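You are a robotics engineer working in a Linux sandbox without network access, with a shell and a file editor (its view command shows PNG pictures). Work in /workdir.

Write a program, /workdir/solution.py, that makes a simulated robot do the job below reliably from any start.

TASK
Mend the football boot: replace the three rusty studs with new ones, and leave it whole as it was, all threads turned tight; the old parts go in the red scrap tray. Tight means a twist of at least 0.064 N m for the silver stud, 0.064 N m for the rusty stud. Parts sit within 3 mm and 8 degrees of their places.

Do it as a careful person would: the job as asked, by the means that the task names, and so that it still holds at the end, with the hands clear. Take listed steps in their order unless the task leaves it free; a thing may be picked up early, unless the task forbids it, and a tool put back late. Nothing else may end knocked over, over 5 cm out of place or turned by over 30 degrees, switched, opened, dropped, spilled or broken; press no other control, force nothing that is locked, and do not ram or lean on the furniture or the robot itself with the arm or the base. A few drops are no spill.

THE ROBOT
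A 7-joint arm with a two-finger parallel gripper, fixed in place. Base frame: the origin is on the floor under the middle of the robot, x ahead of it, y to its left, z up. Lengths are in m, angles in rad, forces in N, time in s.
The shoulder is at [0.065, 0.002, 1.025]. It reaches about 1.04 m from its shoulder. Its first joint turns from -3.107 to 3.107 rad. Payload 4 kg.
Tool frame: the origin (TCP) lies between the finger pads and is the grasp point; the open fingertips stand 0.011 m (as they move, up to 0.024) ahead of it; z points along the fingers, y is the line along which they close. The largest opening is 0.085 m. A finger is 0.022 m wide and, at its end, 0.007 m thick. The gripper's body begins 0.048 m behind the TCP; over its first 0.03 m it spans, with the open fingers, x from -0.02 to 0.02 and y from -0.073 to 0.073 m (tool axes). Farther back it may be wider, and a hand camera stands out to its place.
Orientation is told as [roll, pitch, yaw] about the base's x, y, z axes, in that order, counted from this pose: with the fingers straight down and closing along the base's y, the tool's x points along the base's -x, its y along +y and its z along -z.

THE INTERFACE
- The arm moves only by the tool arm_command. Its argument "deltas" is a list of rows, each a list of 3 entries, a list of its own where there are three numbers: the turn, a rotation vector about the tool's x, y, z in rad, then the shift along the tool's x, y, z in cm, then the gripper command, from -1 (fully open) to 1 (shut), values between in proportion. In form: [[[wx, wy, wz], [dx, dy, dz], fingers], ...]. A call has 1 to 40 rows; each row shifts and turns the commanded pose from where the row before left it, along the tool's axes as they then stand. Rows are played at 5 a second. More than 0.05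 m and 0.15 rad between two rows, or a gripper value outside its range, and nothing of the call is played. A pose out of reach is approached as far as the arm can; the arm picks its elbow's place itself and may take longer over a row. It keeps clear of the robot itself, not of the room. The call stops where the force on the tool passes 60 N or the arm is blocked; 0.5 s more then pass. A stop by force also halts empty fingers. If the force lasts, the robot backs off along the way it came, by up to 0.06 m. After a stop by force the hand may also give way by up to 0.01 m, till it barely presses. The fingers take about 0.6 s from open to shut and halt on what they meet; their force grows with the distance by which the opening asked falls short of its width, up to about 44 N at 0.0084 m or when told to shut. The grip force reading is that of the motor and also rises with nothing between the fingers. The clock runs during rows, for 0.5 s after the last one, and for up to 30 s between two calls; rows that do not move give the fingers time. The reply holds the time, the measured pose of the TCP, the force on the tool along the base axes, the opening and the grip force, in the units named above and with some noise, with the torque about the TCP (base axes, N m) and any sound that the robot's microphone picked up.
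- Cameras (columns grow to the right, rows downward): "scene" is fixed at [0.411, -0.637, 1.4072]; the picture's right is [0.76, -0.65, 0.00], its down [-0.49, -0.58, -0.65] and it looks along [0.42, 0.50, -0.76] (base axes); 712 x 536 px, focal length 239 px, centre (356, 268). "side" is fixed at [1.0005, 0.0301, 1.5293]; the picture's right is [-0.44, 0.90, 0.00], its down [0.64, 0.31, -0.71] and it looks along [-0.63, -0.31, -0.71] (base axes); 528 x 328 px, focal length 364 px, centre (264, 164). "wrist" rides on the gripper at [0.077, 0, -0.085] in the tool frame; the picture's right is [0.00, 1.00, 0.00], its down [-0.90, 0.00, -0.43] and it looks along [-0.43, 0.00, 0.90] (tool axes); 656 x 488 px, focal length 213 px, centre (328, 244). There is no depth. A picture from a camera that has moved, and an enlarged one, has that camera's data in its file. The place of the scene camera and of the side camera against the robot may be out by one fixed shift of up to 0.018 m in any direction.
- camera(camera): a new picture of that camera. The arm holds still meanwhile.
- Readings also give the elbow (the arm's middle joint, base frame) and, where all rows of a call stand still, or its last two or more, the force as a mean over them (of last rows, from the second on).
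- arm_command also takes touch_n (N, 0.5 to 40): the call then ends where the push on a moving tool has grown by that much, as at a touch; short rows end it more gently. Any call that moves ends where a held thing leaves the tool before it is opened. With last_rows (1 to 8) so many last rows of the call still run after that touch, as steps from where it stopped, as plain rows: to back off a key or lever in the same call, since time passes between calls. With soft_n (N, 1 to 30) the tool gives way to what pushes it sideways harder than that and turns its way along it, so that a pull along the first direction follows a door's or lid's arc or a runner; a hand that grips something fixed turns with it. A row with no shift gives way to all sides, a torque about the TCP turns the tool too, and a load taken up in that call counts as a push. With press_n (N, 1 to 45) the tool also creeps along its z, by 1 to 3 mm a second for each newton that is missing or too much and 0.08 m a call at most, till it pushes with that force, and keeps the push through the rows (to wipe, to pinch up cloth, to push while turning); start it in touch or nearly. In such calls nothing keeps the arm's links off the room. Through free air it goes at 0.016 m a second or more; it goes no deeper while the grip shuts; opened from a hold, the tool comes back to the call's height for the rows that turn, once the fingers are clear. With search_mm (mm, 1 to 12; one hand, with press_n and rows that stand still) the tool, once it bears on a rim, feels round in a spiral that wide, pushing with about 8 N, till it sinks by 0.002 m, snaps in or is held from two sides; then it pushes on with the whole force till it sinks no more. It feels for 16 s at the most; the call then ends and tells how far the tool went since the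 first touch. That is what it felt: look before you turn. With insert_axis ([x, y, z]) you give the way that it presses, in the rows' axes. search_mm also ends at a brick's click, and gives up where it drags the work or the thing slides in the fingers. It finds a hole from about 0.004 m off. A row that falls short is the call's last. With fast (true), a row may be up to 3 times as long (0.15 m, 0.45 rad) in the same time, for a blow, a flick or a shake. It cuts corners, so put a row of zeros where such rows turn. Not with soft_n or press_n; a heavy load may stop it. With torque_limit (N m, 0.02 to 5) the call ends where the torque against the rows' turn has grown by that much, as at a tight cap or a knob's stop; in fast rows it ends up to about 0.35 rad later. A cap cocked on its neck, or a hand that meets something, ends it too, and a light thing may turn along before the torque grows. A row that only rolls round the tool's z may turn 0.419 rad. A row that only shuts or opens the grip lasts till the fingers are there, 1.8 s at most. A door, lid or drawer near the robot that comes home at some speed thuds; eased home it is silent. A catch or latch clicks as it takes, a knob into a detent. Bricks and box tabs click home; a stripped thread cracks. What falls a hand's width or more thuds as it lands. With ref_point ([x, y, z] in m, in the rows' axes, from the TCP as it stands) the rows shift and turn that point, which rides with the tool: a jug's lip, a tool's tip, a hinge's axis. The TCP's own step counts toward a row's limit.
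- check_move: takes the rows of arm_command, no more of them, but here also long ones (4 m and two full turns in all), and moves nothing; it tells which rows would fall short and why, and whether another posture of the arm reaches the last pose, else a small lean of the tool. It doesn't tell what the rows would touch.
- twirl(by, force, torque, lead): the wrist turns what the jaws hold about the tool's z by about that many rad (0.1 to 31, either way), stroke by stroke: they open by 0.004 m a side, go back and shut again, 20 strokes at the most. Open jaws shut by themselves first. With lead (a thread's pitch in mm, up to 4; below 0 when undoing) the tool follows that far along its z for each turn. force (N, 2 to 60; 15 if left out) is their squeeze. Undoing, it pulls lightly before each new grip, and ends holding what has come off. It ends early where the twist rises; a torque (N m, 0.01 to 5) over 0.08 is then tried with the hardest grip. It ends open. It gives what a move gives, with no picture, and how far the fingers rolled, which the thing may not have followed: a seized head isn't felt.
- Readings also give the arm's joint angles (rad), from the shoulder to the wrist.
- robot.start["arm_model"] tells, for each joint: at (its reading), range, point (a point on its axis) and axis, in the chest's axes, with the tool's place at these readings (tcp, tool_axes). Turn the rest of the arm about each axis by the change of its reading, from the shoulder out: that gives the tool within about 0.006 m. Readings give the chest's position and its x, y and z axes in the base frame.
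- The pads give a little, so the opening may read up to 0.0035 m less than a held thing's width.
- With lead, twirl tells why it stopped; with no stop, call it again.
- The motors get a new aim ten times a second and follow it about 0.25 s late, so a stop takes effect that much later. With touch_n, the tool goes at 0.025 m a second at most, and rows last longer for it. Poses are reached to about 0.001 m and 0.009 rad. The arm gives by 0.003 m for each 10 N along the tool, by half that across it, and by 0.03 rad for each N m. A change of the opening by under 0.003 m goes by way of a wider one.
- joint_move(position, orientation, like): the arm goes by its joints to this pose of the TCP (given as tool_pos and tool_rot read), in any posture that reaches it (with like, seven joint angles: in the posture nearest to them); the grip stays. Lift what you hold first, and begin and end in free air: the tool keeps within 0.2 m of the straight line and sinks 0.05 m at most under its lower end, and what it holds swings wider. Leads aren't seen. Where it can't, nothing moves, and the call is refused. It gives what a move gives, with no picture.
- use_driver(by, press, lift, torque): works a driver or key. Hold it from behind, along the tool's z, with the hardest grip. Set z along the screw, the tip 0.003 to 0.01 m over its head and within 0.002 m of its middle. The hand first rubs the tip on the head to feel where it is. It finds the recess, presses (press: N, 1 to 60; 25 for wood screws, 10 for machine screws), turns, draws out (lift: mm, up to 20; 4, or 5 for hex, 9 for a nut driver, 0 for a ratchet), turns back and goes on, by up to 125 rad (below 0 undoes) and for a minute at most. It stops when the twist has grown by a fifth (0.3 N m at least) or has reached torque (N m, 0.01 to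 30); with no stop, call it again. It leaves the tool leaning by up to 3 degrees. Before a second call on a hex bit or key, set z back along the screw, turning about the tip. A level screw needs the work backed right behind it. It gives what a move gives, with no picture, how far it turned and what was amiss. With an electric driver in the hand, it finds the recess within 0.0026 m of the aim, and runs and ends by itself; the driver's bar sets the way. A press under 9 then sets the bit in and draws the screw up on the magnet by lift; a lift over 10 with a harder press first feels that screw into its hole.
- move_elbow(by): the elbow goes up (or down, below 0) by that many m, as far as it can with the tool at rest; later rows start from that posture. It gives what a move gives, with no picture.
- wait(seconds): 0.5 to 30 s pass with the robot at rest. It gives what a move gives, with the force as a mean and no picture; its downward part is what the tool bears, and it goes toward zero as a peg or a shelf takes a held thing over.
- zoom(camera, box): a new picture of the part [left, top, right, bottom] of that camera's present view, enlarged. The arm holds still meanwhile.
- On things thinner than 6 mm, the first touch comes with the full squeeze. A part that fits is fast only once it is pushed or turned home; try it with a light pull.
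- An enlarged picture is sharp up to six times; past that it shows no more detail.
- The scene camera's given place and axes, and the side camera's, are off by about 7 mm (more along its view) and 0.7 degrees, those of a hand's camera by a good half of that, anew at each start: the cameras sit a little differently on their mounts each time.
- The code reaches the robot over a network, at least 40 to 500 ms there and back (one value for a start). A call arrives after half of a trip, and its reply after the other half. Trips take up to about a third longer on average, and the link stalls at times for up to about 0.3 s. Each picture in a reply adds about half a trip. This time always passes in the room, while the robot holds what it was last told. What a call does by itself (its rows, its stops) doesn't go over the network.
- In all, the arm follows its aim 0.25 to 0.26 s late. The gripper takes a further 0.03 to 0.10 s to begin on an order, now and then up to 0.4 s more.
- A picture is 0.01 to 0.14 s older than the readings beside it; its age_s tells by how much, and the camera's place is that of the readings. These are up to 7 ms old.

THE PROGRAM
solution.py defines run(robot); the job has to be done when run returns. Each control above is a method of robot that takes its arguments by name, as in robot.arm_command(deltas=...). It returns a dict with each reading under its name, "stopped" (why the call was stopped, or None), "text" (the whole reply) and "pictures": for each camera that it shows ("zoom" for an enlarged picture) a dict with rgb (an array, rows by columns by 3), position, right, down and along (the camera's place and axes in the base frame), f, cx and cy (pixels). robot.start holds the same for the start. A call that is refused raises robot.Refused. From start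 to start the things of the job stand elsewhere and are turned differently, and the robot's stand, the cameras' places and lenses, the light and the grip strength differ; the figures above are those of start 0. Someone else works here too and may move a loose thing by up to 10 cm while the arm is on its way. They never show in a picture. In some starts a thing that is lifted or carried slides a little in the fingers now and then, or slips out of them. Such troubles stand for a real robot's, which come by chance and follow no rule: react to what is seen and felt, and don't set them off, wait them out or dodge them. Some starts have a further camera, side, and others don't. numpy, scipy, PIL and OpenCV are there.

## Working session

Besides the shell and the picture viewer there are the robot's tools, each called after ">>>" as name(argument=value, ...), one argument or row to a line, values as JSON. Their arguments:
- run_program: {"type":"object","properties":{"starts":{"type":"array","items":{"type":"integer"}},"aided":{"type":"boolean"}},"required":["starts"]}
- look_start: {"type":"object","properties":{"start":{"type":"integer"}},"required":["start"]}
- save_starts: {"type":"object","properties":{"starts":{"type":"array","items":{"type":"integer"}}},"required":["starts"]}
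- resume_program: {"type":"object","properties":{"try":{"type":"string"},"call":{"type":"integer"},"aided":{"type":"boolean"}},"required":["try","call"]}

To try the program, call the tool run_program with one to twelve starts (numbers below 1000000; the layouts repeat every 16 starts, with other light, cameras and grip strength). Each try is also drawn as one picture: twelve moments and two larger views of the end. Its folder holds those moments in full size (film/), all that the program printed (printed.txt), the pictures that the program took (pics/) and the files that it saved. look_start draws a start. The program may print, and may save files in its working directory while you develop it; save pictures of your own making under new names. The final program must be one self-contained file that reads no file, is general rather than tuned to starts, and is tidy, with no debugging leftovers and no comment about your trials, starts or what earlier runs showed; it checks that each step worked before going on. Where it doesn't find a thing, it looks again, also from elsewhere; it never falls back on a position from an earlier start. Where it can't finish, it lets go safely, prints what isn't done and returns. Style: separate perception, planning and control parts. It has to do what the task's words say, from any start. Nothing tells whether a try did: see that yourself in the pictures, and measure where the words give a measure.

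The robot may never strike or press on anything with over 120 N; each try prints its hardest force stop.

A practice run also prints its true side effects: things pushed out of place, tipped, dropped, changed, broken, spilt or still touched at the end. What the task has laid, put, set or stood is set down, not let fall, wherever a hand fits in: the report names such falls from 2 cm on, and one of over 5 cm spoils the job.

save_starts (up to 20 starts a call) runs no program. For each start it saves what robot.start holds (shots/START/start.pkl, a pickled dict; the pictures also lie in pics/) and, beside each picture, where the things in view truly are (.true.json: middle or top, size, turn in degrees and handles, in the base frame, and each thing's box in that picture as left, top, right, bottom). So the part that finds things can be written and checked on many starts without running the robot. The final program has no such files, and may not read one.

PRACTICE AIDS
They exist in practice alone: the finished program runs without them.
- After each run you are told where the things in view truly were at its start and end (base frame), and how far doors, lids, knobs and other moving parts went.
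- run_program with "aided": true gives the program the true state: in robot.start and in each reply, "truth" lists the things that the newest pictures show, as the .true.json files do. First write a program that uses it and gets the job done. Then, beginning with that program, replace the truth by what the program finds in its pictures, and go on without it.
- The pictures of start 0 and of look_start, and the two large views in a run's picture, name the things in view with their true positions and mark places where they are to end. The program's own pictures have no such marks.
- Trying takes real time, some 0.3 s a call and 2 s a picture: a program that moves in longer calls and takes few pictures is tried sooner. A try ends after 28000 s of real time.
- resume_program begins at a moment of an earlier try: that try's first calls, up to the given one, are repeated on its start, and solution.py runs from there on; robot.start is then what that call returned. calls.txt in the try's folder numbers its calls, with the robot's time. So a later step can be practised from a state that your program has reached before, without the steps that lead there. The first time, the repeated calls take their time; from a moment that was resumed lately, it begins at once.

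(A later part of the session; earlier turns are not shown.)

>>> run_program(
  starts=[32,34,37,38,44,45],
  aided=true,
)

```text
start 32: the program ran to its end; ended at 966 s after 365 calls; force stops 0; side effects: none; picture: runs/014_start32/film.png
truly, at the start (base frame, m): silver stud middle [0.374, -0.445, 0.766], turned 108.0 degrees; silver stud middle [0.619, -0.475, 0.766], turned -112.0 degrees; silver stud middle [0.416, -0.664, 0.766], turned 81.0 degrees; silver stud middle [0.474, -0.507, 0.887], turned -135.0 degrees; silver stud middle [0.579, -0.347, 0.887], turned -135.0 degrees; silver stud middle [0.607, -0.375, 0.887], turned -135.0 degrees; rusty stud middle [0.48, -0.432, 0.887], turned -135.0 degrees; rusty stud middle [0.523, -0.475, 0.887], turned -135.0 degrees; rusty stud middle [0.446, -0.479, 0.887], turned -135.0 degrees; scrap tray top [0.693, -0.233, 0.758], turned -135.0 degrees; football boot middle [0.527, -0.428, 0.817], turned -135.0 degrees; red scrap tray middle [0.693, -0.233, 0.768], turned -135.0 degrees
truly, at the end (base frame, m): silver stud middle [0.387, -0.449, 0.763], turned 47.0 degrees; silver stud middle [0.619, -0.475, 0.766], turned -112.0 degrees; silver stud middle [0.416, -0.664, 0.766], turned 81.0 degrees; silver stud middle [0.47, -0.502, 0.887], turned -136.0 degrees; silver stud middle [0.578, -0.344, 0.887], turned -136.0 degrees; silver stud middle [0.606, -0.373, 0.887], turned -136.0 degrees; rusty stud middle [0.694, -0.234, 0.77], turned -127.0 degrees; rusty stud middle [0.711, -0.216, 0.77], turned -62.0 degrees; rusty stud middle [0.443, -0.473, 0.889], turned 45.0 degrees; scrap tray top [0.693, -0.234, 0.758], turned -135.0 degrees; football boot middle [0.524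, -0.424, 0.817], turned -136.0 degrees; boot kit board middle [0.513, -0.414, 0.752], turned -135.0 degrees; red scrap tray middle [0.693, -0.234, 0.768], turned -135.0 degrees
w: an old stud does not come off
w: the boot is not where it was
w: the boot is not where it was
w: the boot is not where it was
w: the boot is not where it was
fetch: the boot is not where it was
set in: a move was stopped: stopped in row 9: the held thing left the tool; the commanded pose is now the measured one
fetch: the boot is not where it was
fetch: the fingers missed the stud
fetch: the fingers missed the stud
fetch: a stud is no longer where it was seen
['silver', 'silver', 'empty', 'empty', 'rusty', 'silver'] 2 2

start 34: the program ran to its end; ended at 896 s after 859 calls; force stops 0; side effects: none; picture: runs/014_start34/film.png
truly, at the start (base frame, m): silver stud middle [0.744, 0.089, 0.766], turned -10.0 degrees; silver stud middle [0.64, -0.389, 0.752], turned -88.0 degrees; silver stud middle [0.498, -0.049, 0.766], turned 60.0 degrees; silver stud middle [0.644, -0.073, 0.887], turned -90.0 degrees; silver stud middle [0.605, 0.114, 0.887], turned -90.0 degrees; silver stud middle [0.645, 0.114, 0.887], turned -90.0 degrees; rusty stud middle [0.595, -0.016, 0.887], turned -90.0 degrees; rusty stud middle [0.656, -0.016, 0.887], turned -90.0 degrees; rusty stud middle [0.604, -0.073, 0.887], turned -90.0 degrees; scrap tray top [0.605, 0.275, 0.758], turned -90.0 degrees; football boot middle [0.625, 0.02, 0.817], turned -90.0 degrees; boot kit board middle [0.605, 0.02, 0.752], turned -90.0 degrees
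truly, at the end (base frame, m): silver stud middle [0.744, 0.089, 0.766], turned -10.0 degrees; silver stud middle [0.64, -0.389, 0.752], turned -88.0 degrees; silver stud middle [0.498, -0.049, 0.766], turned 60.0 degrees; silver stud middle [0.643, -0.073, 0.887], turned -90.0 degrees; silver stud middle [0.605, 0.114, 0.887], turned -90.0 degrees; silver stud middle [0.645, 0.114, 0.887], turned -90.0 degrees; rusty stud middle [0.595, -0.016, 0.889], turned 111.0 degrees; rusty stud middle [0.656, -0.016, 0.887], turned -90.0 degrees; rusty stud middle [0.603, -0.073, 0.887], turned -90.0 degrees; scrap tray top [0.605, 0.275, 0.758], turned -90.0 degrees; football boot middle [0.625, 0.02, 0.817], turned -90.0 degrees; boot kit board middle [0.605, 0.02, 0.752], turned -90.0 degrees; red scrap tray middle [0.605, 0.275, 0.768], turned -90.0 degrees
w: an old stud does not come off
w: the boot is not where it was
w: the boot is not where it was
w: the boot is not where it was
w: the boot is not where it was
w: the boot is not where it was
w: the boot is not where it was
w: an old stud does not come off
w: an old stud does not come off
w: an old stud does not come off
w: an old stud does not come off
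w: an old stud does not come off
w: an old stud does not come off
w: an old stud does not come off
w: an old stud does not come off
['silver', 'silver', 'rusty', 'rusty', 'rusty', 'silver'] 0 0

start 37: the program ran to its end; ended at 1375 s after 1388 calls; force stops 0; side effects: none; picture: runs/014_start37/film.png
truly, at the start (base frame, m): silver stud middle [0.409, -0.474, 0.766], turned 8.0 degrees; silver stud middle [0.132, -0.704, 0.749], turned 136.0 degrees; silver stud middle [0.178, -0.395, 0.766], turned -79.0 degrees; silver stud middle [0.298, -0.472, 0.887], turned -135.0 degrees; silver stud middle [0.402, -0.312, 0.887], turned -135.0 degrees; silver stud middle [0.431, -0.34, 0.887], turned -135.0 degrees; rusty stud middle [0.303, -0.397, 0.887], turned -135.0 degrees; rusty stud middle [0.346, -0.44, 0.887], turned -135.0 degrees; rusty stud middle [0.269, -0.443, 0.887], turned -135.0 degrees; scrap tray top [0.516, -0.198, 0.758], turned -135.0 degrees; red scrap tray middle [0.516, -0.198, 0.768], turned -135.0 degrees; football boot middle [0.35, -0.392, 0.817], turned -135.0 degrees
truly, at the end (base frame, m): silver stud middle [0.409, -0.474, 0.766], turned 8.0 degrees; silver stud middle [0.132, -0.704, 0.749], turned 136.0 degrees; silver stud middle [0.178, -0.395, 0.766], turned -79.0 degrees; silver stud middle [0.297, -0.471, 0.887], turned -135.0 degrees; silver stud middle [0.402, -0.312, 0.887], turned -135.0 degrees; silver stud middle [0.431, -0.34, 0.887], turned -135.0 degrees; rusty stud middle [0.303, -0.396, 0.889], turned 75.0 degrees; rusty stud middle [0.346, -0.44, 0.887], turned -135.0 degrees; rusty stud middle [0.269, -0.443, 0.887], turned -135.0 degrees; scrap tray top [0.516, -0.198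, 0.758], turned -135.0 degrees; football boot middle [0.35, -0.392, 0.817], turned -135.0 degrees; boot kit board middle [0.336, -0.378, 0.752], turned -135.0 degrees; red scrap tray middle [0.516, -0.198, 0.768], turned -135.0 degrees
w: an old stud does not come off
w: an old stud does not come off
w: an old stud does not come off
w: an old stud does not come off
w: an old stud does not come off
w: an old stud does not come off
w: an old stud does not come off
w: an old stud does not come off
w: an old stud does not come off
w: an old stud does not come off
w: an old stud does not come off
w: an old stud does not come off
w: an old stud does not come off
w: an old stud does not come off
w: an old stud does not come off
['silver', 'silver', 'rusty', 'rusty', 'rusty', 'silver'] 0 0

start 38: the program ran to its end; ended at 1645 s after 1345 calls; force stops 0; side effects: none; picture: runs/014_start38/film.png
truly, at the start (base frame, m): silver stud middle [0.697, 0.167, 0.752], turned -86.0 degrees; silver stud middle [0.689, 0.112, 0.749], turned 21.0 degrees; silver stud middle [0.496, 0.439, 0.766], turned 63.0 degrees; silver stud middle [0.472, 0.368, 0.887], turned -45.0 degrees; silver stud middle [0.312, 0.473, 0.887], turned -45.0 degrees; silver stud middle [0.34, 0.501, 0.887], turned -45.0 degrees; rusty stud middle [0.397, 0.374, 0.887], turned -45.0 degrees; rusty stud middle [0.44, 0.417, 0.887], turned -45.0 degrees; rusty stud middle [0.443, 0.34, 0.887], turned -45.0 degrees; scrap tray top [0.198, 0.587, 0.758], turned -45.0 degrees
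truly, at the end (base frame, m): silver stud middle [0.697, 0.167, 0.752], turned -86.0 degrees; silver stud middle [0.689, 0.112, 0.749], turned 21.0 degrees; silver stud middle [0.496, 0.439, 0.766], turned 63.0 degrees; silver stud middle [0.471, 0.368, 0.887], turned -45.0 degrees; silver stud middle [0.311, 0.473, 0.887], turned -45.0 degrees; silver stud middle [0.34, 0.501, 0.887], turned -45.0 degrees; rusty stud middle [0.396, 0.374, 0.889], turned 154.0 degrees; rusty stud middle [0.439, 0.417, 0.887], turned -45.0 degrees; rusty stud middle [0.443, 0.34, 0.887], turned -45.0 degrees; scrap tray top [0.198, 0.587, 0.758], turned -45.0 degrees; football boot middle [0.392, 0.42, 0.817], turned -45.0 degrees; boot kit board middle [0.378, 0.407, 0.752], turned -45.0 degrees; red scrap tray middle [0.198, 0.587, 0.768], turned -45.0 degrees
w: an old stud does not come off
w: an old stud does not come off
w: an old stud does not come off
w: an old stud does not come off
w: an old stud does not come off
w: an old stud does not come off
w: an old stud does not come off
w: an old stud does not come off
w: an old stud does not come off
w: an old stud does not come off
w: an old stud does not come off
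w: an old stud does not come off
w: an old stud does not come off
w: an old stud does not come off
w: an old stud does not come off
['silver', 'silver', 'rusty', 'rusty', 'rusty', 'silver'] 0 0

start 44: the program ran to its end; ended at 1450 s after 1463 calls; force stops 0; side effects: none; picture: runs/014_start44/film.png
truly, at the start (base frame, m): silver stud middle [0.342, -0.225, 0.766], turned -154.0 degrees; silver stud middle [0.146, -0.438, 0.766], turned 56.0 degrees; silver stud middle [0.208, -0.624, 0.766], turned -7.0 degrees; silver stud middle [0.333, -0.436, 0.887], turned -135.0 degrees; silver stud middle [0.438, -0.276, 0.887], turned -135.0 degrees; silver stud middle [0.466, -0.305, 0.887], turned -135.0 degrees; rusty stud middle [0.339, -0.361, 0.887], turned -135.0 degrees; rusty stud middle [0.382, -0.404, 0.887], turned -135.0 degrees; rusty stud middle [0.305, -0.408, 0.887], turned -135.0 degrees; scrap tray top [0.45, -0.475, 0.758], turned -136.0 degrees; football boot middle [0.385, -0.357, 0.817], turned -135.0 degrees; boot kit board middle [0.371, -0.343, 0.752], turned -135.0 degrees
truly, at the end (base frame, m): silver stud middle [0.342, -0.225, 0.766], turned -154.0 degrees; silver stud middle [0.146, -0.438, 0.766], turned 56.0 degrees; silver stud middle [0.208, -0.624, 0.766], turned -7.0 degrees; silver stud middle [0.333, -0.436, 0.887], turned -135.0 degrees; silver stud middle [0.438, -0.276, 0.887], turned -135.0 degrees; silver stud middle [0.466, -0.304, 0.887], turned -135.0 degrees; rusty stud middle [0.338, -0.361, 0.889], turned 78.0 degrees; rusty stud middle [0.381, -0.404, 0.887], turned -135.0 degrees; rusty stud middle [0.304, -0.407, 0.887], turned -135.0 degrees; scrap tray top [0.45, -0.475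, 0.758], turned -136.0 degrees; football boot middle [0.385, -0.357, 0.817], turned -135.0 degrees; boot kit board middle [0.371, -0.343, 0.752], turned -135.0 degrees; red scrap tray middle [0.45, -0.475, 0.768], turned -136.0 degrees
w: an old stud does not come off
w: an old stud does not come off
w: an old stud does not come off
w: an old stud does not come off
w: an old stud does not come off
w: an old stud does not come off
w: an old stud does not come off
w: an old stud does not come off
w: an old stud does not come off
w: an old stud does not come off
w: an old stud does not come off
w: an old stud does not come off
w: an old stud does not come off
w: an old stud does not come off
w: an old stud does not come off
['silver', 'silver', 'rusty', 'rusty', 'rusty', 'silver'] 0 0

start 45: the program ran to its end; ended at 1828 s after 852 calls; force stops 0; side effects: none; picture: runs/014_start45/film.png
truly, at the start (base frame, m): silver stud middle [0.383, -0.473, 0.766], turned -83.0 degrees; silver stud middle [0.276, -0.568, 0.766], turned 17.0 degrees; silver stud middle [0.263, -0.67, 0.766], turned -154.0 degrees; silver stud middle [0.474, -0.578, 0.887], turned -135.0 degrees; silver stud middle [0.579, -0.418, 0.887], turned -135.0 degrees; silver stud middle [0.607, -0.446, 0.887], turned -135.0 degrees; rusty stud middle [0.48, -0.503, 0.887], turned -135.0 degrees; rusty stud middle [0.523, -0.546, 0.887], turned -135.0 degrees; rusty stud middle [0.446, -0.549, 0.887], turned -135.0 degrees; scrap tray top [0.693, -0.304, 0.758], turned -135.0 degrees
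truly, at the end (base frame, m): silver stud middle [0.508, -0.526, 0.887], turned -1.0 degrees; silver stud middle [0.276, -0.568, 0.766], turned 17.0 degrees; silver stud middle [0.431, -0.521, 0.888], turned -125.0 degrees; silver stud middle [0.456, -0.552, 0.887], turned -141.0 degrees; silver stud middle [0.576, -0.404, 0.887], turned -141.0 degrees; silver stud middle [0.601, -0.435, 0.887], turned -141.0 degrees; rusty stud middle [0.708, -0.315, 0.767], turned -130.0 degrees; rusty stud middle [0.711, -0.287, 0.77], turned -91.0 degrees; rusty stud middle [0.672, -0.301, 0.77], turned -150.0 degrees; scrap tray top [0.693, -0.304, 0.758], turned -135.0 degrees; football boot middle [0.516, -0.479, 0.817], turned -141.0 degrees; boot kit board middle [0.513, -0.484, 0.752], turned -135.0 degrees
w: a new stud does not go home
w: a new stud does not go home
w: a new stud does not go home
w: a new stud does not go home
w: a new stud does not go home
fetch: the fingers missed the stud
fetch: the fingers missed the stud
fetch: the boot is not where it was
fetch: the boot is not where it was
fetch: the fingers missed the stud
Traceback (most recent call last):
  File "solution.py", line 1800, in run
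    try: _run(r)
         ~~~~^^^
  File "solution.py", line 1739, in run
    Job(robot).run()
    ~~~~~~~~~~~~~~^^
  File "solution.py", line 1734, in run
    self.bench.look_at_boot()
    ~~~~~~~~~~~~~~~~~~~~~~~^^
  File "solution.py", line 1772, in w
    try: o=fn(*a,**k)
           ~~^^^^^^^^
  File "solution.py", line 1311, in look_at_boot
    raise Trouble("the boot is not where it was")
<run_path>.Trouble: the boot is not where it was
```

```bash
cd /workdir && cut -c1-330 runs/014_start37/log.txt | sed -n 1,140p | grep -v "^[0-9]* arm_command" | cut -c1-420
```

```text
>> find_boot []
1 joint_move {'position': [0.544, -0.127, 1.106], 'orientation': [0.0, 0.25, 2.885], 'like': [-0.256, 0.4, 0.0, 1.3, 0.0, 1.4, 0.0]} t 8.8 [0.5442, -0.1268, 1.1057] [0.004, 0.25, 2.882] w 0.0854 F [0.1, -0.3, 0.4] q [-0.194, 0.264, 0.086, 1.389, -0.024, 1.241, 0.017] 
3 camera find_boot {'camera': 'wrist'}
5 camera find_boot {'camera': 'wrist'}
7 zoom find_boot {'camera': 'wrist', 'box': [190.732, 0.0, 650.131, 341.747]}
9 zoom find_boot {'camera': 'wrist', 'box': [6.56, 0.0, 649.44, 478.24]}
11 zoom find_boot {'camera': 'wrist', 'box': [0.0, 0.0, 457.906, 340.638]}
13 zoom find_boot {'camera': 'wrist', 'box': [74.181, 0.0, 578.803, 375.389]}
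15 zoom find_boot {'camera': 'wrist', 'box': [0.0, 0.0, 517.635, 385.07]}
17 zoom find_boot {'camera': 'wrist', 'box': [203.012, 0.0, 656.0, 336.979]}
  = fit_boot 0.94 n 252 moved [0.1, 3.0, 3.6] -0.17 at [353.4, -392.0, 875.5] 0.1s
  = fit_boot 0.99 n 220 moved [0.6, 3.3, 7.7] 0.01 at [354.1, -389.0, 876.6] 0.1s
  = fit_boot 0.87 n 247 moved [0.7, 2.5, 3.8] -0.06 at [353.0, -391.9, 875.1] 0.1s
  = fit_boot 0.97 n 269 moved [0.2, -0.3, 2.8] -0.02 at [347.5, -389.7, 875.3] 0.1s
  = fit_boot 0.98 n 281 moved [-3.8, -2.4, 3.3] 0.09 at [347.8, -395.8, 875.5] 0.1s
  = calibrate (6, [349.7, -392.6, 881.6], -134.9, [0.2, -1.2, -7.6, 4.0, -0.3, 3.5]) 1.0s
>> look_at_tray []
19 camera look_at_tray {'camera': 'wrist'}
21 zoom look_at_tray {'camera': 'wrist', 'box': [162.029, 0.0, 486.794, 241.593]}
>> search ['silver', 3]
>> survey ['', 'silver', 3]
23 zoom survey {'camera': 'wrist', 'box': [153.356, 0.0, 524.757, 276.286]}
25 zoom survey {'camera': 'wrist', 'box': [128.762, 0.0, 487.429, 266.813]}
27 zoom survey {'camera': 'wrist', 'box': [147.97, 0.0, 533.646, 286.906]}
29 zoom survey {'camera': 'wrist', 'box': [136.094, 0.0, 517.635, 283.829]}
31 zoom survey {'camera': 'wrist', 'box': [138.692, 0.0, 485.574, 258.047]}
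33 zoom survey {'camera': 'wrist', 'box': [169.217, 0.0, 528.406, 267.201]}
>> inspect [[0.177, -0.396, 0.773], '']
35 zoom inspect {'camera': 'wrist', 'box': [276.213, 103.522, 385.547, 184.856]}
37 zoom inspect {'camera': 'wrist', 'box': [198.785, 172.511, 308.118, 253.844]}
39 zoom inspect {'camera': 'wrist', 'box': [357.142, 157.048, 466.475, 238.381]}
  = fit_loose 3 views 0.66 [178.1, -395.1, 766.4] tilt 0.0 true s d=[0.1, -0.1, 0.4] tilt 0 3.3s
>> inspect [[0.136, -0.706, 0.773], '']
41 zoom inspect {'camera': 'wrist', 'box': [274.934, 103.478, 384.267, 184.812]}
43 zoom inspect {'camera': 'wrist', 'box': [161.009, 194.794, 270.343, 276.128]}
45 zoom inspect {'camera': 'wrist', 'box': [341.372, 168.985, 450.706, 250.319]}
  = fit_loose 3 views 0.56 [132.0, -704.7, 749.5] tilt 90.0 true s d=[-0.0, -0.7, 0.5] tilt 90 3.4s
>> inspect [[0.41, -0.474, 0.773], '']
47 zoom inspect {'camera': 'wrist', 'box': [274.135, 100.875, 386.866, 184.736]}
49 zoom inspect {'camera': 'wrist', 'box': [147.899, 65.953, 279.185, 163.617]}
51 zoom inspect {'camera': 'wrist', 'box': [282.244, 198.876, 391.577, 280.209]}
  = fit_loose 3 views 0.71 [408.9, -473.9, 767.0] tilt 0.0 true s d=[-0.1, 0.1, 1.0] tilt 0 3.4s
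>> unscrew [2]
>> look_at_boot []
53 camera look_at_boot {'camera': 'wrist'}
54 zoom look_at_boot {'camera': 'wrist', 'box': [65.789, 0.0, 551.892, 361.613]}
  = fit_boot 0.99 n 282 moved [-2.2, -2.1, 0.0] 0.09 at [349.5, -392.6, 881.6] 0.1s
>> hover_over_socket [2]
57 zoom hover_over_socket {'camera': 'wrist', 'box': [0.0, 0.0, 534.348, 397.503]}
  = fit_boot 0.99 n 257 moved [0.3, 0.3, 0.0] -0.02 at [349.8, -392.3, 881.6] 0.1s
58 zoom hover_over_socket {'camera': 'wrist', 'box': [271.81, 221.487, 381.143, 302.82]}
  = fit_in_socket 0.73 d [-0.1, 0.1, 0.1] [303.0, -396.5, 887.7] tilt 0.1 true r d=[-0.0, 0.5, 0.7] tilt 0 0.3s
68 twirl {'by': -24.0, 'force': 30, 'lead': -0.8} t 191.0 [0.3033, -0.3963, 0.9099] [-0.007, 0.0, -0.503] w 0.0279 F [0.9, 0.0, 0.8] q [-1.625, 0.747, -1.04, 1.632, 0.696, 1.173, 3.056] mean force: [0.28, -0.02, 0.12] ; fingers rolled: -16.232 ; strokes: 6
>> hover_over_socket [2]
72 zoom hover_over_socket {'camera': 'wrist', 'box': [63.082, 45.655, 551.902, 409.289]}
  = fit_boot 0.96 n 125 moved [-0.2, 0.3, 0.0] 0.20 at [349.6, -392.0, 881.6] 0.1s
73 zoom hover_over_socket {'camera': 'wrist', 'box': [273.064, 221.04, 382.397, 302.373]}
  = fit_in_socket 0.77 d [0.1, 0.0, 2.3] [303.1, -396.4, 889.9] tilt 0.2 true r d=[0.1, -0.4, 0.9] tilt 0 0.2s
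83 twirl {'by': -24.0, 'force': 30, 'lead': -0.8} t 206.3 [0.3038, -0.3877, 0.9402] [-0.024, -0.002, 0.019] w 0.0 F [-0.2, -1.0, 0.7] q [-1.614, 1.398, -2.058, 1.628, 1.375, 2.039, 3.061] mean force: [0.09, -0.14, 0.13] ; fingers rolled: 0.0 ; strokes: 0 ; stopped: the jaws are shut, and hold nothing
>> hover_over_socket [2]
87 zoom hover_over_socket {'camera': 'wrist', 'box': [65.885, 48.763, 531.832, 395.382]}
  = fit_boot 0.98 n 166 moved [-0.0, 0.0, 0.0] -0.03 at [349.6, -392.0, 881.6] 0.1s
88 zoom hover_over_socket {'camera': 'wrist', 'box': [260.062, 208.408, 369.395, 289.742]}
  = fit_in_socket 0.78 d [0.1, 0.0, 2.5] [303.0, -396.3, 890.1] tilt 0.1 true r d=[-0.0, -0.3, 1.1] tilt 0 0.2s
98 twirl {'by': -24.0, 'force': 30, 'lead': -0.8} t 220.3 [0.3043, -0.3759, 0.9554] [-0.044, -0.007, 0.061] w 0.0 F [0.0, 0.5, -0.1] q [-1.607, 1.372, -2.084, 1.655, 1.349, 2.049, 3.06] mean force: [-0.12, 0.09, -0.04] ; fingers rolled: 0.0 ; strokes: 0 ; stopped: the jaws are shut, and hold nothing
>> hover_over_socket [2]
102 zoom hover_over_socket {'camera': 'wrist', 'box': [59.121, 44.525, 521.062, 388.164]}
  = fit_boot 0.95 n 192 moved [0.0, -0.2, 0.0] 0.00 at [349.6, -392.2, 881.6] 0.1s
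103 zoom hover_over_socket {'camera': 'wrist', 'box': [250.707, 201.02, 360.04, 282.353]}
  = fit_in_socket 0.81 d [-0.1, 0.2, 2.9] [302.9, -396.3, 890.5] tilt 0.1 true r d=[-0.1, -0.3, 1.5] tilt 0 0.2s
```

```bash
cd /workdir && for s in 32 34 37 38 44 45; do echo == $s; grep "= calibrate" runs/014_start$s/log.txt; grep " twirl " runs/014_start$s/log.txt | head -8 | sed -e 's/F \[.*q \[[^]]*\]//' | cut -c1-420; done
```

```text
== 32
  = calibrate (6, [527.1, -427.6, 881.2], -135.0, [-3.0, 3.5, -3.4, 5.5, -2.0, 0.9]) 1.0s
64 twirl {'by': -24.0, 'force': 30, 'lead': -0.8} t 200.7 [0.4806, -0.4323, 0.9109] [-0.011, 0.014, -0.977] w 0.0277  mean force: [-0.1, -0.19, -0.29] ; fingers rolled: -15.533 ; strokes: 6
72 twirl {'by': -24.0, 'force': 30, 'lead': -0.8} t 290.4 [0.4793, -0.4316, 0.913] [0.011, -0.009, -0.977] w 0.0267  mean force: [0.02, -0.1, 0.08] ; fingers rolled: -15.533 ; strokes: 6
84 twirl {'by': -24.0, 'force': 30, 'lead': -0.8} t 350.3 [0.4794, -0.4317, 0.9183] [0.002, -0.003, -0.805] w 0.0185  fingers rolled: -9.425 ; strokes: 4 ; stopped: it has come off its thread and is still held
116 twirl {'by': -24.0, 'force': 30, 'lead': -0.8} t 473.5 [0.5215, -0.4736, 0.9113] [0.012, 0.005, -0.974] w 0.028  mean force: [0.03, 0.27, -0.1] ; fingers rolled: -15.533 ; strokes: 6
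124 twirl {'by': -24.0, 'force': 30, 'lead': -0.8} t 564.6 [0.521, -0.4726, 0.9118] [0.0, -0.004, -0.981] w 0.0269  mean force: [-0.1, -0.06, -0.11] ; fingers rolled: -15.533 ; strokes: 6
133 twirl {'by': -24.0, 'force': 30, 'lead': -0.8} t 621.8 [0.5207, -0.4723, 0.9187] [0.005, 0.007, -0.986] w 0.0185  fingers rolled: -9.25 ; strokes: 4 ; stopped: it has come off its thread and is still held
168 twirl {'by': -24.0, 'force': 30, 'lead': -0.8} t 748.6 [0.4422, -0.4728, 0.9121] [0.009, -0.007, -0.892] w 0.0278  mean force: [-0.07, 0.07, 0.08] ; fingers rolled: -15.708 ; strokes: 6
183 twirl {'by': -24.0, 'force': 30, 'lead': -0.8} t 768.0 [0.4418, -0.4713, 0.9434] [0.0, -0.009, -0.345] w 0.0  mean force: [0.16, -0.04, 0.06] ; fingers rolled: 0.0 ; strokes: 0 ; stopped: the jaws are shut, and hold nothing
== 34
  = calibrate (6, [625.1, 20.1, 881.7], -89.9, [-2.0, -1.8, -1.9, 1.6, 0.2, 1.6]) 1.0s
68 twirl {'by': -24.0, 'force': 30, 'lead': -0.8} t 183.2 [0.5943, -0.0158, 0.9109] [0.007, 0.002, 0.323] w 0.0282  mean force: [0.13, -0.29, 0.02] ; fingers rolled: -16.057 ; strokes: 6
83 twirl {'by': -24.0, 'force': 30, 'lead': -0.8} t 198.6 [0.5865, -0.0103, 0.9409] [-0.014, -0.012, 0.804] w 0.0  mean force: [0.11, 0.0, -0.06] ; fingers rolled: 0.0 ; strokes: 0 ; stopped: the jaws are shut, and hold nothing
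98 twirl {'by': -24.0, 'force': 30, 'lead': -0.8} t 212.9 [0.5772, -0.0031, 0.9619] [-0.037, -0.023, 0.847] w 0.0002  mean force: [0.13, 0.05, -0.23] ; fingers rolled: 0.0 ; strokes: 0 ; stopped: the jaws are shut, and hold nothing
113 twirl {'by': -24.0, 'force': 30, 'lead': -0.8} t 226.8 [0.5683, 0.0034, 0.9761] [-0.052, -0.033, 0.881] w 0.0001  mean force: [0.13, 0.15, 0.0] ; fingers rolled: 0.0 ; strokes: 0 ; stopped: the jaws are shut, and hold nothing
129 twirl {'by': -24.0, 'force': 30, 'lead': -0.8} t 249.9 [0.531, 0.0244, 0.9703] [-0.14, -0.047, 1.091] w 0.0  mean force: [-0.05, 0.05, 0.19] ; fingers rolled: 0.0 ; strokes: 0 ; stopped: the jaws are shut, and hold nothing
203 twirl {'by': -24.0, 'force': 30, 'lead': -0.8} t 298.2 [0.5604, 0.0426, 0.9716] [-0.108, -0.042, 1.019] w 0.0002  mean force: [-0.12, -0.09, 0.24] ; fingers rolled: 0.0 ; strokes: 0 ; stopped: the jaws are shut, and hold nothing
219 twirl {'by': -24.0, 'force': 30, 'lead': -0.8} t 313.0 [0.5502, 0.0471, 0.9835] [-0.131, -0.051, 1.063] w 0.0001  mean force: [-0.28, 0.16, 0.03] ; fingers rolled: 0.0 ; strokes: 0 ; stopped: the jaws are shut, and hold nothing
234 twirl {'by': -24.0, 'force': 30, 'lead': -0.8} t 327.2 [0.5424, 0.0512, 0.9892] [-0.152, -0.051, 1.101] w 0.0  mean force: [-0.04, -0.04, -0.06] ; fingers rolled: 0.0 ; strokes: 0 ; stopped: the jaws are shut, and hold nothing
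== 37
  = calibrate (6, [349.7, -392.6, 881.6], -134.9, [0.2, -1.2, -7.6, 4.0, -0.3, 3.5]) 1.0s
68 twirl {'by': -24.0, 'force': 30, 'lead': -0.8} t 191.0 [0.3033, -0.3963, 0.9099] [-0.007, 0.0, -0.503] w 0.0279  mean force: [0.28, -0.02, 0.12] ; fingers rolled: -16.232 ; strokes: 6
83 twirl {'by': -24.0, 'force': 30, 'lead': -0.8} t 206.3 [0.3038, -0.3877, 0.9402] [-0.024, -0.002, 0.019] w 0.0  mean force: [0.09, -0.14, 0.13] ; fingers rolled: 0.0 ; strokes: 0 ; stopped: the jaws are shut, and hold nothing
98 twirl {'by': -24.0, 'force': 30, 'lead': -0.8} t 220.3 [0.3043, -0.3759, 0.9554] [-0.044, -0.007, 0.061] w 0.0  mean force: [-0.12, 0.09, -0.04] ; fingers rolled: 0.0 ; strokes: 0 ; stopped: the jaws are shut, and hold nothing
113 twirl {'by': -24.0, 'force': 30, 'lead': -0.8} t 234.3 [0.3045, -0.3654, 0.9632] [-0.063, -0.011, 0.105] w 0.0002  mean force: [0.21, 0.09, 0.11] ; fingers rolled: 0.0 ; strokes: 0 ; stopped: the jaws are shut, and hold nothing
128 twirl {'by': -24.0, 'force': 30, 'lead': -0.8} t 255.8 [0.3046, -0.3265, 0.9613] [-0.132, 0.0, 0.295] w 0.0001  mean force: [0.2, 0.0, 0.03] ; fingers rolled: 0.0 ; strokes: 0 ; stopped: the jaws are shut, and hold nothing
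152 twirl {'by': -24.0, 'force': 30, 'lead': -0.8} t 277.0 [0.3664, -0.2613, 0.9599] [-0.038, -0.01, 0.475] w 0.0003  mean force: [0.02, -0.02, 0.12] ; fingers rolled: 0.0 ; strokes: 0 ; stopped: the jaws are shut, and hold nothing
168 twirl {'by': -24.0, 'force': 30, 'lead': -0.8} t 292.9 [0.3514, -0.2411, 0.9596] [-0.078, 0.0, 0.587] w 0.0001  mean force: [-0.25, 0.03, 0.15] ; fingers rolled: 0.0 ; strokes: 0 ; stopped: the jaws are shut, and hold nothing
184 twirl {'by': -24.0, 'force': 30, 'lead': -0.8} t 308.3 [0.3422, -0.232, 0.9657] [-0.091, -0.002, 0.63] w 0.0  mean force: [-0.1, 0.03, -0.16] ; fingers rolled: 0.0 ; strokes: 0 ; stopped: the jaws are shut, and hold nothing
== 38
  = calibrate (6, [392.4, 420.6, 881.6], -44.9, [-0.4, 0.7, -7.3, 4.8, -3.7, 8.0]) 1.0s
68 twirl {'by': -24.0, 'force': 30, 'lead': -0.8} t 212.5 [0.3961, 0.3737, 0.9111] [-0.002, 0.005, 1.177] w 0.0285  mean force: [-0.21, -0.03, -0.08] ; fingers rolled: -16.057 ; strokes: 6
83 twirl {'by': -24.0, 'force': 30, 'lead': -0.8} t 231.3 [0.3863, 0.3717, 0.9408] [-0.016, 0.0, 1.77] w 0.0  mean force: [0.06, 0.31, -0.25] ; fingers rolled: 0.0 ; strokes: 0 ; stopped: the jaws are shut, and hold nothing
98 twirl {'by': -24.0, 'force': 30, 'lead': -0.8} t 248.7 [0.3755, 0.3692, 0.9557] [-0.031, -0.009, 1.812] w 0.0  mean force: [-0.08, -0.09, 0.06] ; fingers rolled: 0.0 ; strokes: 0 ; stopped: the jaws are shut, and hold nothing
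113 twirl {'by': -24.0, 'force': 30, 'lead': -0.8} t 265.8 [0.3644, 0.3665, 0.9697] [-0.06, -0.016, 1.857] w 0.0  mean force: [0.06, 0.08, 0.04] ; fingers rolled: 0.0 ; strokes: 0 ; stopped: the jaws are shut, and hold nothing
128 twirl {'by': -24.0, 'force': 30, 'lead': -0.8} t 282.7 [0.3542, 0.3638, 0.9778] [-0.077, -0.025, 1.899] w 0.0001  mean force: [0.0, -0.24, -0.1] ; fingers rolled: 0.0 ; strokes: 0 ; stopped: the jaws are shut, and hold nothing
153 twirl {'by': -24.0, 'force': 30, 'lead': -0.8} t 308.9 [0.2983, 0.4094, 0.9676] [-0.021, -0.014, 2.0] w 0.0  mean force: [0.26, -0.11, 0.04] ; fingers rolled: 0.0 ; strokes: 0 ; stopped: the jaws are shut, and hold nothing
168 twirl {'by': -24.0, 'force': 30, 'lead': -0.8} t 326.0 [0.2903, 0.4034, 0.9808] [-0.04, -0.023, 2.04] w 0.0001  mean force: [-0.03, 0.06, -0.04] ; fingers rolled: 0.0 ; strokes: 0 ; stopped: the jaws are shut, and hold nothing
183 twirl {'by': -24.0, 'force': 30, 'lead': -0.8} t 343.1 [0.2826, 0.3968, 0.9904] [-0.063, -0.026, 2.082] w 0.0  mean force: [-0.13, -0.11, -0.07] ; fingers rolled: 0.0 ; strokes: 0 ; stopped: the jaws are shut, and hold nothing
== 44
  = calibrate (6, [385.5, -357.2, 882.0], -134.9, [-1.3, 3.1, 2.4, -6.9, 1.5, -5.2]) 1.0s
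65 twirl {'by': -24.0, 'force': 30, 'lead': -0.8} t 181.9 [0.3387, -0.3607, 0.9115] [-0.009, -0.012, -0.403] w 0.0278  mean force: [0.14, -0.02, 0.15] ; fingers rolled: -16.232 ; strokes: 6
80 twirl {'by': -24.0, 'force': 30, 'lead': -0.8} t 197.8 [0.339, -0.35, 0.9408] [-0.031, -0.005, 0.167] w 0.0  mean force: [0.07, 0.03, -0.08] ; fingers rolled: 0.0 ; strokes: 0 ; stopped: the jaws are shut, and hold nothing
95 twirl {'by': -24.0, 'force': 30, 'lead': -0.8} t 212.1 [0.3388, -0.3378, 0.9559] [-0.049, -0.014, 0.211] w 0.0  mean force: [-0.15, -0.15, -0.04] ; fingers rolled: 0.0 ; strokes: 0 ; stopped: the jaws are shut, and hold nothing
110 twirl {'by': -24.0, 'force': 30, 'lead': -0.8} t 226.4 [0.3385, -0.3269, 0.9703] [-0.075, -0.014, 0.246] w 0.0002  mean force: [0.14, 0.06, -0.28] ; fingers rolled: 0.0 ; strokes: 0 ; stopped: the jaws are shut, and hold nothing
125 twirl {'by': -24.0, 'force': 30, 'lead': -0.8} t 248.0 [0.3347, -0.2886, 0.9629] [-0.141, -0.005, 0.443] w 0.0001  mean force: [0.01, -0.05, -0.11] ; fingers rolled: 0.0 ; strokes: 0 ; stopped: the jaws are shut, and hold nothing
149 twirl {'by': -24.0, 'force': 30, 'lead': -0.8} t 269.9 [0.392, -0.2135, 0.9605] [-0.038, -0.005, 0.634] w 0.0002  mean force: [-0.06, -0.04, 0.14] ; fingers rolled: 0.0 ; strokes: 0 ; stopped: the jaws are shut, and hold nothing
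165 twirl {'by': -24.0, 'force': 30, 'lead': -0.8} t 286.0 [0.3786, -0.2013, 0.9704] [-0.065, -0.005, 0.702] w 0.0  mean force: [-0.26, 0.01, -0.03] ; fingers rolled: 0.0 ; strokes: 0 ; stopped: the jaws are shut, and hold nothing
181 twirl {'by': -24.0, 'force': 30, 'lead': -0.8} t 302.3 [0.3636, -0.1882, 0.9757] [-0.093, 0.0, 0.775] w 0.0003  mean force: [-0.23, 0.05, -0.16] ; fingers rolled: 0.0 ; strokes: 0 ; stopped: the jaws are shut, and hold nothing
== 45
  = calibrate (6, [527.1, -498.1, 881.6], -135.1, [-0.6, -2.5, 3.3, 0.5, -7.4, -0.5]) 0.9s
64 twirl {'by': -24.0, 'force': 30, 'lead': -0.8} t 180.0 [0.4792, -0.501, 0.9115] [0.007, -0.014, -1.234] w 0.028  mean force: [0.05, 0.07, -0.33] ; fingers rolled: -15.359 ; strokes: 6
73 twirl {'by': -24.0, 'force': 30, 'lead': -0.8} t 267.9 [0.4788, -0.5009, 0.9116] [0.014, 0.005, -1.047] w 0.0281  mean force: [-0.11, 0.19, -0.32] ; fingers rolled: -15.533 ; strokes: 6
88 twirl {'by': -24.0, 'force': 30, 'lead': -0.8} t 328.4 [0.4785, -0.5003, 0.9173] [-0.002, -0.003, -1.053] w 0.0189  fingers rolled: -9.25 ; strokes: 4 ; stopped: it has come off its thread and is still held
119 twirl {'by': -24.0, 'force': 30, 'lead': -0.8} t 444.5 [0.5173, -0.5385, 0.9118] [0.031, -0.023, -1.387] w 0.0279  mean force: [-0.13, 0.08, -0.36] ; fingers rolled: -15.184 ; strokes: 6
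129 twirl {'by': -24.0, 'force': 30, 'lead': -0.8} t 535.2 [0.515, -0.5359, 0.9124] [0.005, -0.01, -1.388] w 0.028  mean force: [-0.05, 0.23, 0.25] ; fingers rolled: -15.184 ; strokes: 6
140 twirl {'by': -24.0, 'force': 30, 'lead': -0.8} t 591.1 [0.5146, -0.5358, 0.9173] [-0.004, -0.003, -1.386] w 0.018  fingers rolled: -8.901 ; strokes: 4 ; stopped: it has come off its thread and is still held
174 twirl {'by': -24.0, 'force': 30, 'lead': -0.8} t 711.1 [0.4357, -0.5323, 0.9109] [0.005, -0.003, -1.138] w 0.028  mean force: [-0.13, 0.12, -0.19] ; fingers rolled: -15.533 ; strokes: 6
185 twirl {'by': -24.0, 'force': 30, 'lead': -0.8} t 802.0 [0.4357, -0.5313, 0.912] [-0.01, 0.007, -1.133] w 0.0279  mean force: [-0.3, 0.07, 0.05] ; fingers rolled: -15.533 ; strokes: 6
```

```bash
cd /workdir && sed -n '/^55 /,/^84 /p' runs/014_start37/log.txt | cut -c1-330; echo; sed -n '/^64 /,/^86 /p' runs/014_start32/log.txt | cut -c1-300
```

```text
55 arm_command {'deltas': 2} t 102.2 [0.2744, -0.376, 0.9702] [-0.002, 0.006, 2.914] w 0.0304 F [0.0, 0.2, -0.1] q [-0.757, 0.375, 0.421, 1.674, -0.173, 1.127, 0.998] mean force: [-0.25, -0.09, -0.08]
56 arm_command {'deltas': 9} t 104.7 [0.3021, -0.3962, 0.9391] [-0.005, -0.009, 2.114] w 0.0304 F [-0.3, 0.4, 0.3] q [-0.651, 0.506, 0.571, 1.616, -0.3, 1.117, 0.274] 
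57 zoom hover_over_socket {'camera': 'wrist', 'box': [0.0, 0.0, 534.348, 397.503]}
  = fit_boot 0.99 n 257 moved [0.3, 0.3, 0.0] -0.02 at [349.8, -392.3, 881.6] 0.1s
58 zoom hover_over_socket {'camera': 'wrist', 'box': [271.81, 221.487, 381.143, 302.82]}
  = fit_in_socket 0.73 d [-0.1, 0.1, 0.1] [303.0, -396.5, 887.7] tilt 0.1 true r d=[-0.0, 0.5, 0.7] tilt 0 0.3s
59 arm_command {'deltas': 1} t 106.2 [0.3042, -0.3965, 0.9401] [0.002, 0.003, 2.124] w 0.0304 F [0.1, 0.2, 0.4] q [-0.641, 0.501, 0.572, 1.623, -0.293, 1.103, 0.272] 
60 arm_command {'deltas': 1} t 107.0 [0.3026, -0.3961, 0.94] [0.002, 0.003, 2.124] w 0.0304 F [-0.6, 0.0, 0.5] q [-0.644, 0.499, 0.572, 1.625, -0.293, 1.101, 0.274] 
61 arm_command {'deltas': 1} t 107.8 [0.3033, -0.397, 0.9403] [0.002, 0.003, 2.124] w 0.0304 F [-0.5, 0.6, 0.1] q [-0.644, 0.501, 0.572, 1.621, -0.293, 1.103, 0.274] 
62 arm_command {'deltas': 1} t 108.8 [0.3029, -0.3965, 0.9392] [-0.004, -0.006, 2.115] w 0.0304 F [-0.3, -0.5, -0.2] q [-0.649, 0.506, 0.571, 1.616, -0.3, 1.114, 0.272] 
63 arm_command {'deltas': 9, 'touch_n': 3.0} t 111.2 [0.3045, -0.3962, 0.9076] [0.002, 0.002, 2.121] w 0.0304 F [-0.2, -0.5, 0.4] q [-0.654, 0.543, 0.552, 1.67, -0.321, 1.018, 0.291] 
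64 arm_command {'deltas': 1} t 112.0 [0.3013, -0.3957, 0.9077] [0.002, 0.002, 2.121] w 0.0304 F [-0.4, 0.3, 0.6] q [-0.658, 0.539, 0.553, 1.677, -0.321, 1.014, 0.297] 
65 arm_command {'deltas': 1} t 112.9 [0.304, -0.3968, 0.9079] [0.002, 0.002, 2.121] w 0.0304 F [0.2, -0.3, -0.5] q [-0.656, 0.543, 0.552, 1.67, -0.321, 1.019, 0.293] 
66 arm_command {'deltas': 1} t 113.7 [0.3028, -0.396, 0.9075] [-0.007, 0.0, 2.121] w 0.0304 F [-0.5, 0.1, 0.9] q [-0.665, 0.541, 0.548, 1.672, -0.328, 1.021, 0.304] 
67 arm_command {'deltas': 1} t 114.5 [0.3039, -0.397, 0.9068] [0.002, 0.002, 2.12] w 0.0304 F [0.7, 0.0, -0.4] q [-0.656, 0.545, 0.552, 1.672, -0.323, 1.016, 0.295] 
68 twirl {'by': -24.0, 'force': 30, 'lead': -0.8} t 191.0 [0.3033, -0.3963, 0.9099] [-0.007, 0.0, -0.503] w 0.0279 F [0.9, 0.0, 0.8] q [-1.625, 0.747, -1.04, 1.632, 0.696, 1.173, 3.056] mean force: [0.28, -0.02, 0.12] ; fingers rolled: -16.232 ; strokes: 6
69 arm_command {'deltas': 5} t 192.6 [0.3017, -0.3971, 0.9435] [-0.007, 0.0, -0.503] w 0.0279 F [0.2, 0.4, -1.0] q [-1.665, 0.737, -1.134, 1.58, 0.696, 1.276, 3.058] 
>> hover_over_socket [2]
70 arm_command {'deltas': 2} t 194.1 [0.3019, -0.3969, 0.9432] [-0.007, 0.0, -0.503] w 0.0302 F [-1.2, -0.2, -0.9] q [-1.663, 0.737, -1.133, 1.58, 0.696, 1.276, 3.058] mean force: [0.14, 0.03, -0.22]
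71 arm_command {'deltas': 25} t 195.9 [0.3029, -0.3966, 0.9419] [-0.005, 0.002, -0.024] w 0.0302 F [0.9, -0.3, 0.7] q [-1.613, 1.401, -2.058, 1.581, 1.379, 2.049, 3.061] out of reach, approached as far as the arm can: row 5 (row 5: joint 6, 7 at its end (1 is at the shoulder); short by 0.001 m and 0.07 rad)
72 zoom hover_over_socket {'camera': 'wrist', 'box': [63.082, 45.655, 551.902, 409.289]}
  = fit_boot 0.96 n 125 moved [-0.2, 0.3, 0.0] 0.20 at [349.6, -392.0, 881.6] 0.1s
73 zoom hover_over_socket {'camera': 'wrist', 'box': [273.064, 221.04, 382.397, 302.373]}
  = fit_in_socket 0.77 d [0.1, 0.0, 2.3] [303.1, -396.4, 889.9] tilt 0.2 true r d=[0.1, -0.4, 0.9] tilt 0 0.2s
74 arm_command {'deltas': 16} t 197.4 [0.3035, -0.3952, 0.9419] [-0.007, 0.003, -0.024] w 0.0302 F [-0.9, 0.6, -0.6] q [-1.611, 1.398, -2.056, 1.585, 1.377, 2.049, 3.056] out of reach, approached as far as the arm can: row 1 (row 1: joint 6, 7 at its end (1 is at the shoulder); short by 0.001 m and 0.122 rad)
75 arm_command {'deltas': 16} t 198.2 [0.3034, -0.3953, 0.942] [-0.007, 0.004, -0.016] w 0.0302 F [0.5, -0.5, -0.2] q [-1.611, 1.398, -2.056, 1.585, 1.377, 2.051, 3.065] out of reach, approached as far as the arm can: row 1 (row 1: joint 6, 7 at its end (1 is at the shoulder); short by 0.001 m and 0.122 rad)
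76 arm_command {'deltas': 16} t 199.1 [0.3034, -0.3937, 0.9422] [-0.012, -0.002, -0.007] w 0.0302 F [-0.3, 1.2, -0.4] q [-1.614, 1.4, -2.059, 1.599, 1.377, 2.046, 3.065] out of reach, approached as far as the arm can: row 1 (row 1: joint 6, 7 at its end (1 is at the shoulder); short by 0.001 m and 0.122 rad)
77 arm_command {'deltas': 16} t 199.9 [0.3032, -0.3922, 0.9409] [-0.012, -0.002, -0.007] w 0.0302 F [-0.4, -1.0, -1.0] q [-1.614, 1.4, -2.058, 1.604, 1.375, 2.044, 3.06] out of reach, approached as far as the arm can: row 1 (row 1: joint 6, 7 at its end (1 is at the shoulder); short by 0.001 m and 0.122 rad)
78 arm_command {'deltas': 20, 'touch_n': 3.0} t 200.7 [0.3043, -0.3917, 0.9411] [-0.012, -0.002, 0.002] w 0.0302 F [-0.3, -0.5, 0.1] q [-1.613, 1.4, -2.058, 1.604, 1.375, 2.044, 3.065] out of reach, approached as far as the arm can: row 1 (row 1: joint 6, 7 at its end (1 is at the shoulder); short by 0.002 m and 0.105 rad)
79 arm_command {'deltas': 16} t 201.5 [0.3035, -0.391, 0.941] [-0.012, -0.002, 0.002] w 0.0302 F [-0.9, 0.2, -0.7] q [-1.614, 1.4, -2.059, 1.607, 1.374, 2.042, 3.063] out of reach, approached as far as the arm can: row 1 (row 1: joint 6, 7 at its end (1 is at the shoulder); short by 0.002 m and 0.122 rad)
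80 arm_command {'deltas': 16} t 202.3 [0.3038, -0.3891, 0.9401] [-0.019, 0.005, 0.011] w 0.0302 F [-0.1, 0.0, 0.3] q [-1.611, 1.398, -2.054, 1.616, 1.375, 2.044, 3.063] out of reach, approached as far as the arm can: row 1 (row 1: joint 6, 7 at its end (1 is at the shoulder); short by 0.003 m and 0.122 rad)
81 arm_command {'deltas': 16} t 203.1 [0.3044, -0.3888, 0.9403] [-0.026, -0.002, 0.02] w 0.0302 F [-0.4, 0.3, -0.6] q [-1.613, 1.398, -2.058, 1.627, 1.377, 2.039, 3.065] out of reach, approached as far as the arm can: row 1 (row 1: joint 6, 7 at its end (1 is at the shoulder); short by 0.003 m and 0.122 rad)
82 arm_command {'deltas': 15} t 203.9 [0.3046, -0.3872, 0.9401] [-0.024, -0.002, 0.019] w 0.0302 F [0.0, 0.1, 0.1] q [-1.613, 1.398, -2.058, 1.63, 1.375, 2.039, 3.06] out of reach, approached as far as the arm can: row 1 (row 1: joint 6, 7 at its end (1 is at the shoulder); short by 0.002 m and 0.14 rad)
83 twirl {'by': -24.0, 'force': 30, 'lead': -0.8} t 206.3 [0.3038, -0.3877, 0.9402] [-0.024, -0.002, 0.019] w 0.0 F [-0.2, -1.0, 0.7] q [-1.614, 1.398, -2.058, 1.628, 1.375, 2.039, 3.061] mean force: [0.09, -0.14, 0.13] ; fingers rolled: 0.0 ; strokes: 0 ; stopped: the jaws are shut, and hold nothing
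84 arm_command {'deltas': 5} t 207.7 [0.304, -0.3862, 0.9587] [-0.024, -0.002, 0.019] w 0.0 F [0.6, 0.0, -1.3] q [-1.609, 1.361, -2.07, 1.6, 1.347, 2.053, 3.067] out of reach, approached as far as the arm can: row 4 (row 4: joint 6, 7 at its end (1 is at the shoulder); short by 0.007 m and 0.0 rad)

64 twirl {'by': -24.0, 'force': 30, 'lead': -0.8} t 200.7 [0.4806, -0.4323, 0.9109] [-0.011, 0.014, -0.977] w 0.0277 F [0.1, 0.6, 0.4] q [-0.981, 0.86, -0.424, 1.038, 0.335, 1.319, 2.766] mean force: [-0.1, -0.19, -0.29] ; fingers rolled: -15.533 ; strokes: 6
65 arm_command {'deltas': 5} t 202.4 [0.4808, -0.4325, 0.9435] [-0.011, 0.012, -0.978] w 0.0277 F [-0.2, -0.3, 0.2] q [-0.976, 0.836, -0.429, 0.977, 0.325, 1.401, 2.779] 
>> hover_over_socket [2]
66 arm_command {'deltas': 2} t 204.1 [0.4809, -0.4324, 0.9433] [-0.011, 0.012, -0.978] w 0.0302 F [0.6, -0.3, 0.0] q [-0.974, 0.836, -0.429, 0.977, 0.326, 1.401, 2.779] mean force: [0.03, 0.05, 0.08]
67 arm_command {'deltas': 29} t 211.3 [0.4801, -0.4326, 0.9388] [-0.003, -0.002, 2.346] w 0.0302 F [-0.1, -0.6, 1.0] q [-0.707, 0.787, 0.22, 1.028, -0.162, 1.344, 0.105] 
68 zoom hover_over_socket {'camera': 'wrist', 'box': [0.0, 0.0, 574.59, 427.439]}
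  = fit_boot 0.98 n 258 moved [-0.0, 0.3, 0.0] 0.02 at [527.1, -427.5, 881.2] 0.1s
69 zoom hover_over_socket {'camera': 'wrist', 'box': [275.647, 216.821, 384.98, 298.154]}
  = fit_in_socket 0.73 d [0.1, -0.3, 3.0] [480.6, -432.1, 890.3] tilt 0.0 true r d=[0.6, -0.1, 1.3] tilt 0 0.2s
70 arm_command {'deltas': 1} t 213.5 [0.4808, -0.4318, 0.942] [-0.003, 0.0, 2.348] w 0.0302 F [-0.4, -0.9, 0.2] q [-0.705, 0.785, 0.22, 1.021, -0.162, 1.351, 0.103] 
71 arm_command {'deltas': 9, 'touch_n': 3.0} t 216.1 [0.4803, -0.4315, 0.9107] [0.005, -0.002, 2.339] w 0.0302 F [0.8, 0.1, 0.2] q [-0.696, 0.808, 0.222, 1.08, -0.162, 1.271, 0.096] 
72 twirl {'by': -24.0, 'force': 30, 'lead': -0.8} t 290.4 [0.4793, -0.4316, 0.913] [0.011, -0.009, -0.977] w 0.0267 F [0.9, -0.7, 0.3] q [-1.021, 0.845, -0.482, 1.082, 0.361, 1.281, 2.747] mean force: [0.02, -0.1, 0.08] ; fingers rolled: -15.533 ; strokes: 6
73 arm_command {'deltas': 5} t 292.2 [0.4793, -0.4309, 0.9452] [0.011, -0.009, -0.977] w 0.0267 F [-0.8, -0.2, 0.8] q [-1.016, 0.819, -0.489, 1.025, 0.349, 1.36, 2.761] 
>> hover_over_socket [2]
74 arm_command {'deltas': 2} t 293.4 [0.4791, -0.4312, 0.9452] [0.011, -0.009, -0.977] w 0.0302 F [0.1, -0.1, -0.3] q [-1.016, 0.819, -0.489, 1.025, 0.351, 1.36, 2.761] mean force: [-0.08, 0.0, 0.27]
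75 arm_command {'deltas': 29} t 300.4 [0.4808, -0.4308, 0.9386] [0.0, 0.002, 2.344] w 0.0302 F [0.4, -0.9, -0.5] q [-0.717, 0.782, 0.183, 1.035, -0.133, 1.333, 0.082] 
76 zoom hover_over_socket {'camera': 'wrist', 'box': [0.0, 0.0, 576.106, 428.567]}
  = fit_boot 0.96 n 256 moved [-0.3, 0.1, 0.0] -0.07 at [526.8, -427.4, 881.2] 0.1s
77 zoom hover_over_socket {'camera': 'wrist', 'box': [278.143, 216.564, 387.476, 297.897]}
  = fit_in_socket 0.74 d [0.1, -0.3, 5.2] [480.2, -431.9, 892.4] tilt 0.1 true r d=[0.2, 0.1, 1.4] tilt 0 0.2s
78 arm_command {'deltas': 1} t 302.6 [0.4794, -0.433, 0.9443] [0.0, 0.003, 2.344] w 0.0302 F [0.8, -0.2, 0.0] q [-0.723, 0.778, 0.183, 1.023, -0.133, 1.347, 0.086] 
79 arm_command {'deltas': 1} t 303.6 [0.4809, -0.4308, 0.9442] [-0.002, -0.007, 2.346] w 0.0302 F [0.4, -0.5, -0.2] q [-0.719, 0.785, 0.183, 1.012, -0.133, 1.361, 0.082] 
80 arm_command {'deltas': 1} t 304.6 [0.4793, -0.4316, 0.9452] [0.0, 0.002, 2.346] w 0.0302 F [-0.2, -0.3, 1.2] q [-0.721, 0.777, 0.183, 1.026, -0.133, 1.347, 0.086] 
81 arm_command {'deltas': 1} t 305.6 [0.4809, -0.4318, 0.9437] [0.0, 0.002, 2.337] w 0.0302 F [-0.3, 0.8, -0.4] q [-0.719, 0.78, 0.185, 1.021, -0.134, 1.349, 0.075] 
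82 arm_command {'deltas': 9, 'touch_n': 3.0} t 308.2 [0.4796, -0.431, 0.9126] [0.0, 0.0, 2.346] w 0.0302 F [-0.2, -0.8, -0.3] q [-0.717, 0.801, 0.18, 1.086, -0.136, 1.267, 0.089] 
83 arm_command {'deltas': 1} t 309.2 [0.4801, -0.432, 0.9127] [0.0, 0.002, 2.335] w 0.0302 F [0.0, 0.0, 0.1] q [-0.717, 0.803, 0.183, 1.082, -0.138, 1.267, 0.08] 
84 twirl {'by': -24.0, 'force': 30, 'lead': -0.8} t 350.3 [0.4794, -0.4317, 0.9183] [0.002, -0.003, -0.805] w 0.0185 F [-0.1, 1.0, 0.3] q [-1.031, 0.855, -0.527, 1.059, 0.401, 1.316, 2.899] fingers rolled: -9.425 ; strokes: 4 ; stopped: it has come off its thread and is still held
85 arm_command {'deltas': 2} t 351.4 [0.4794, -0.4317, 0.9192] [0.002, -0.003, -0.805] w 0.0185 F [0.2, 0.1, -0.6] q [-1.031, 0.855, -0.527, 1.058, 0.401, 1.319, 2.901] mean force: [-0.13, 0.02, -0.25]
86 arm_command {'deltas': 5} t 353.4 [0.4796, -0.4318, 0.9513] [0.002, -0.003, -0.805] w 0.0185 F [-0.4, -0.1, 0.3] q [-1.025, 0.833, -0.532, 0.993, 0.389, 1.4, 2.916] 
```

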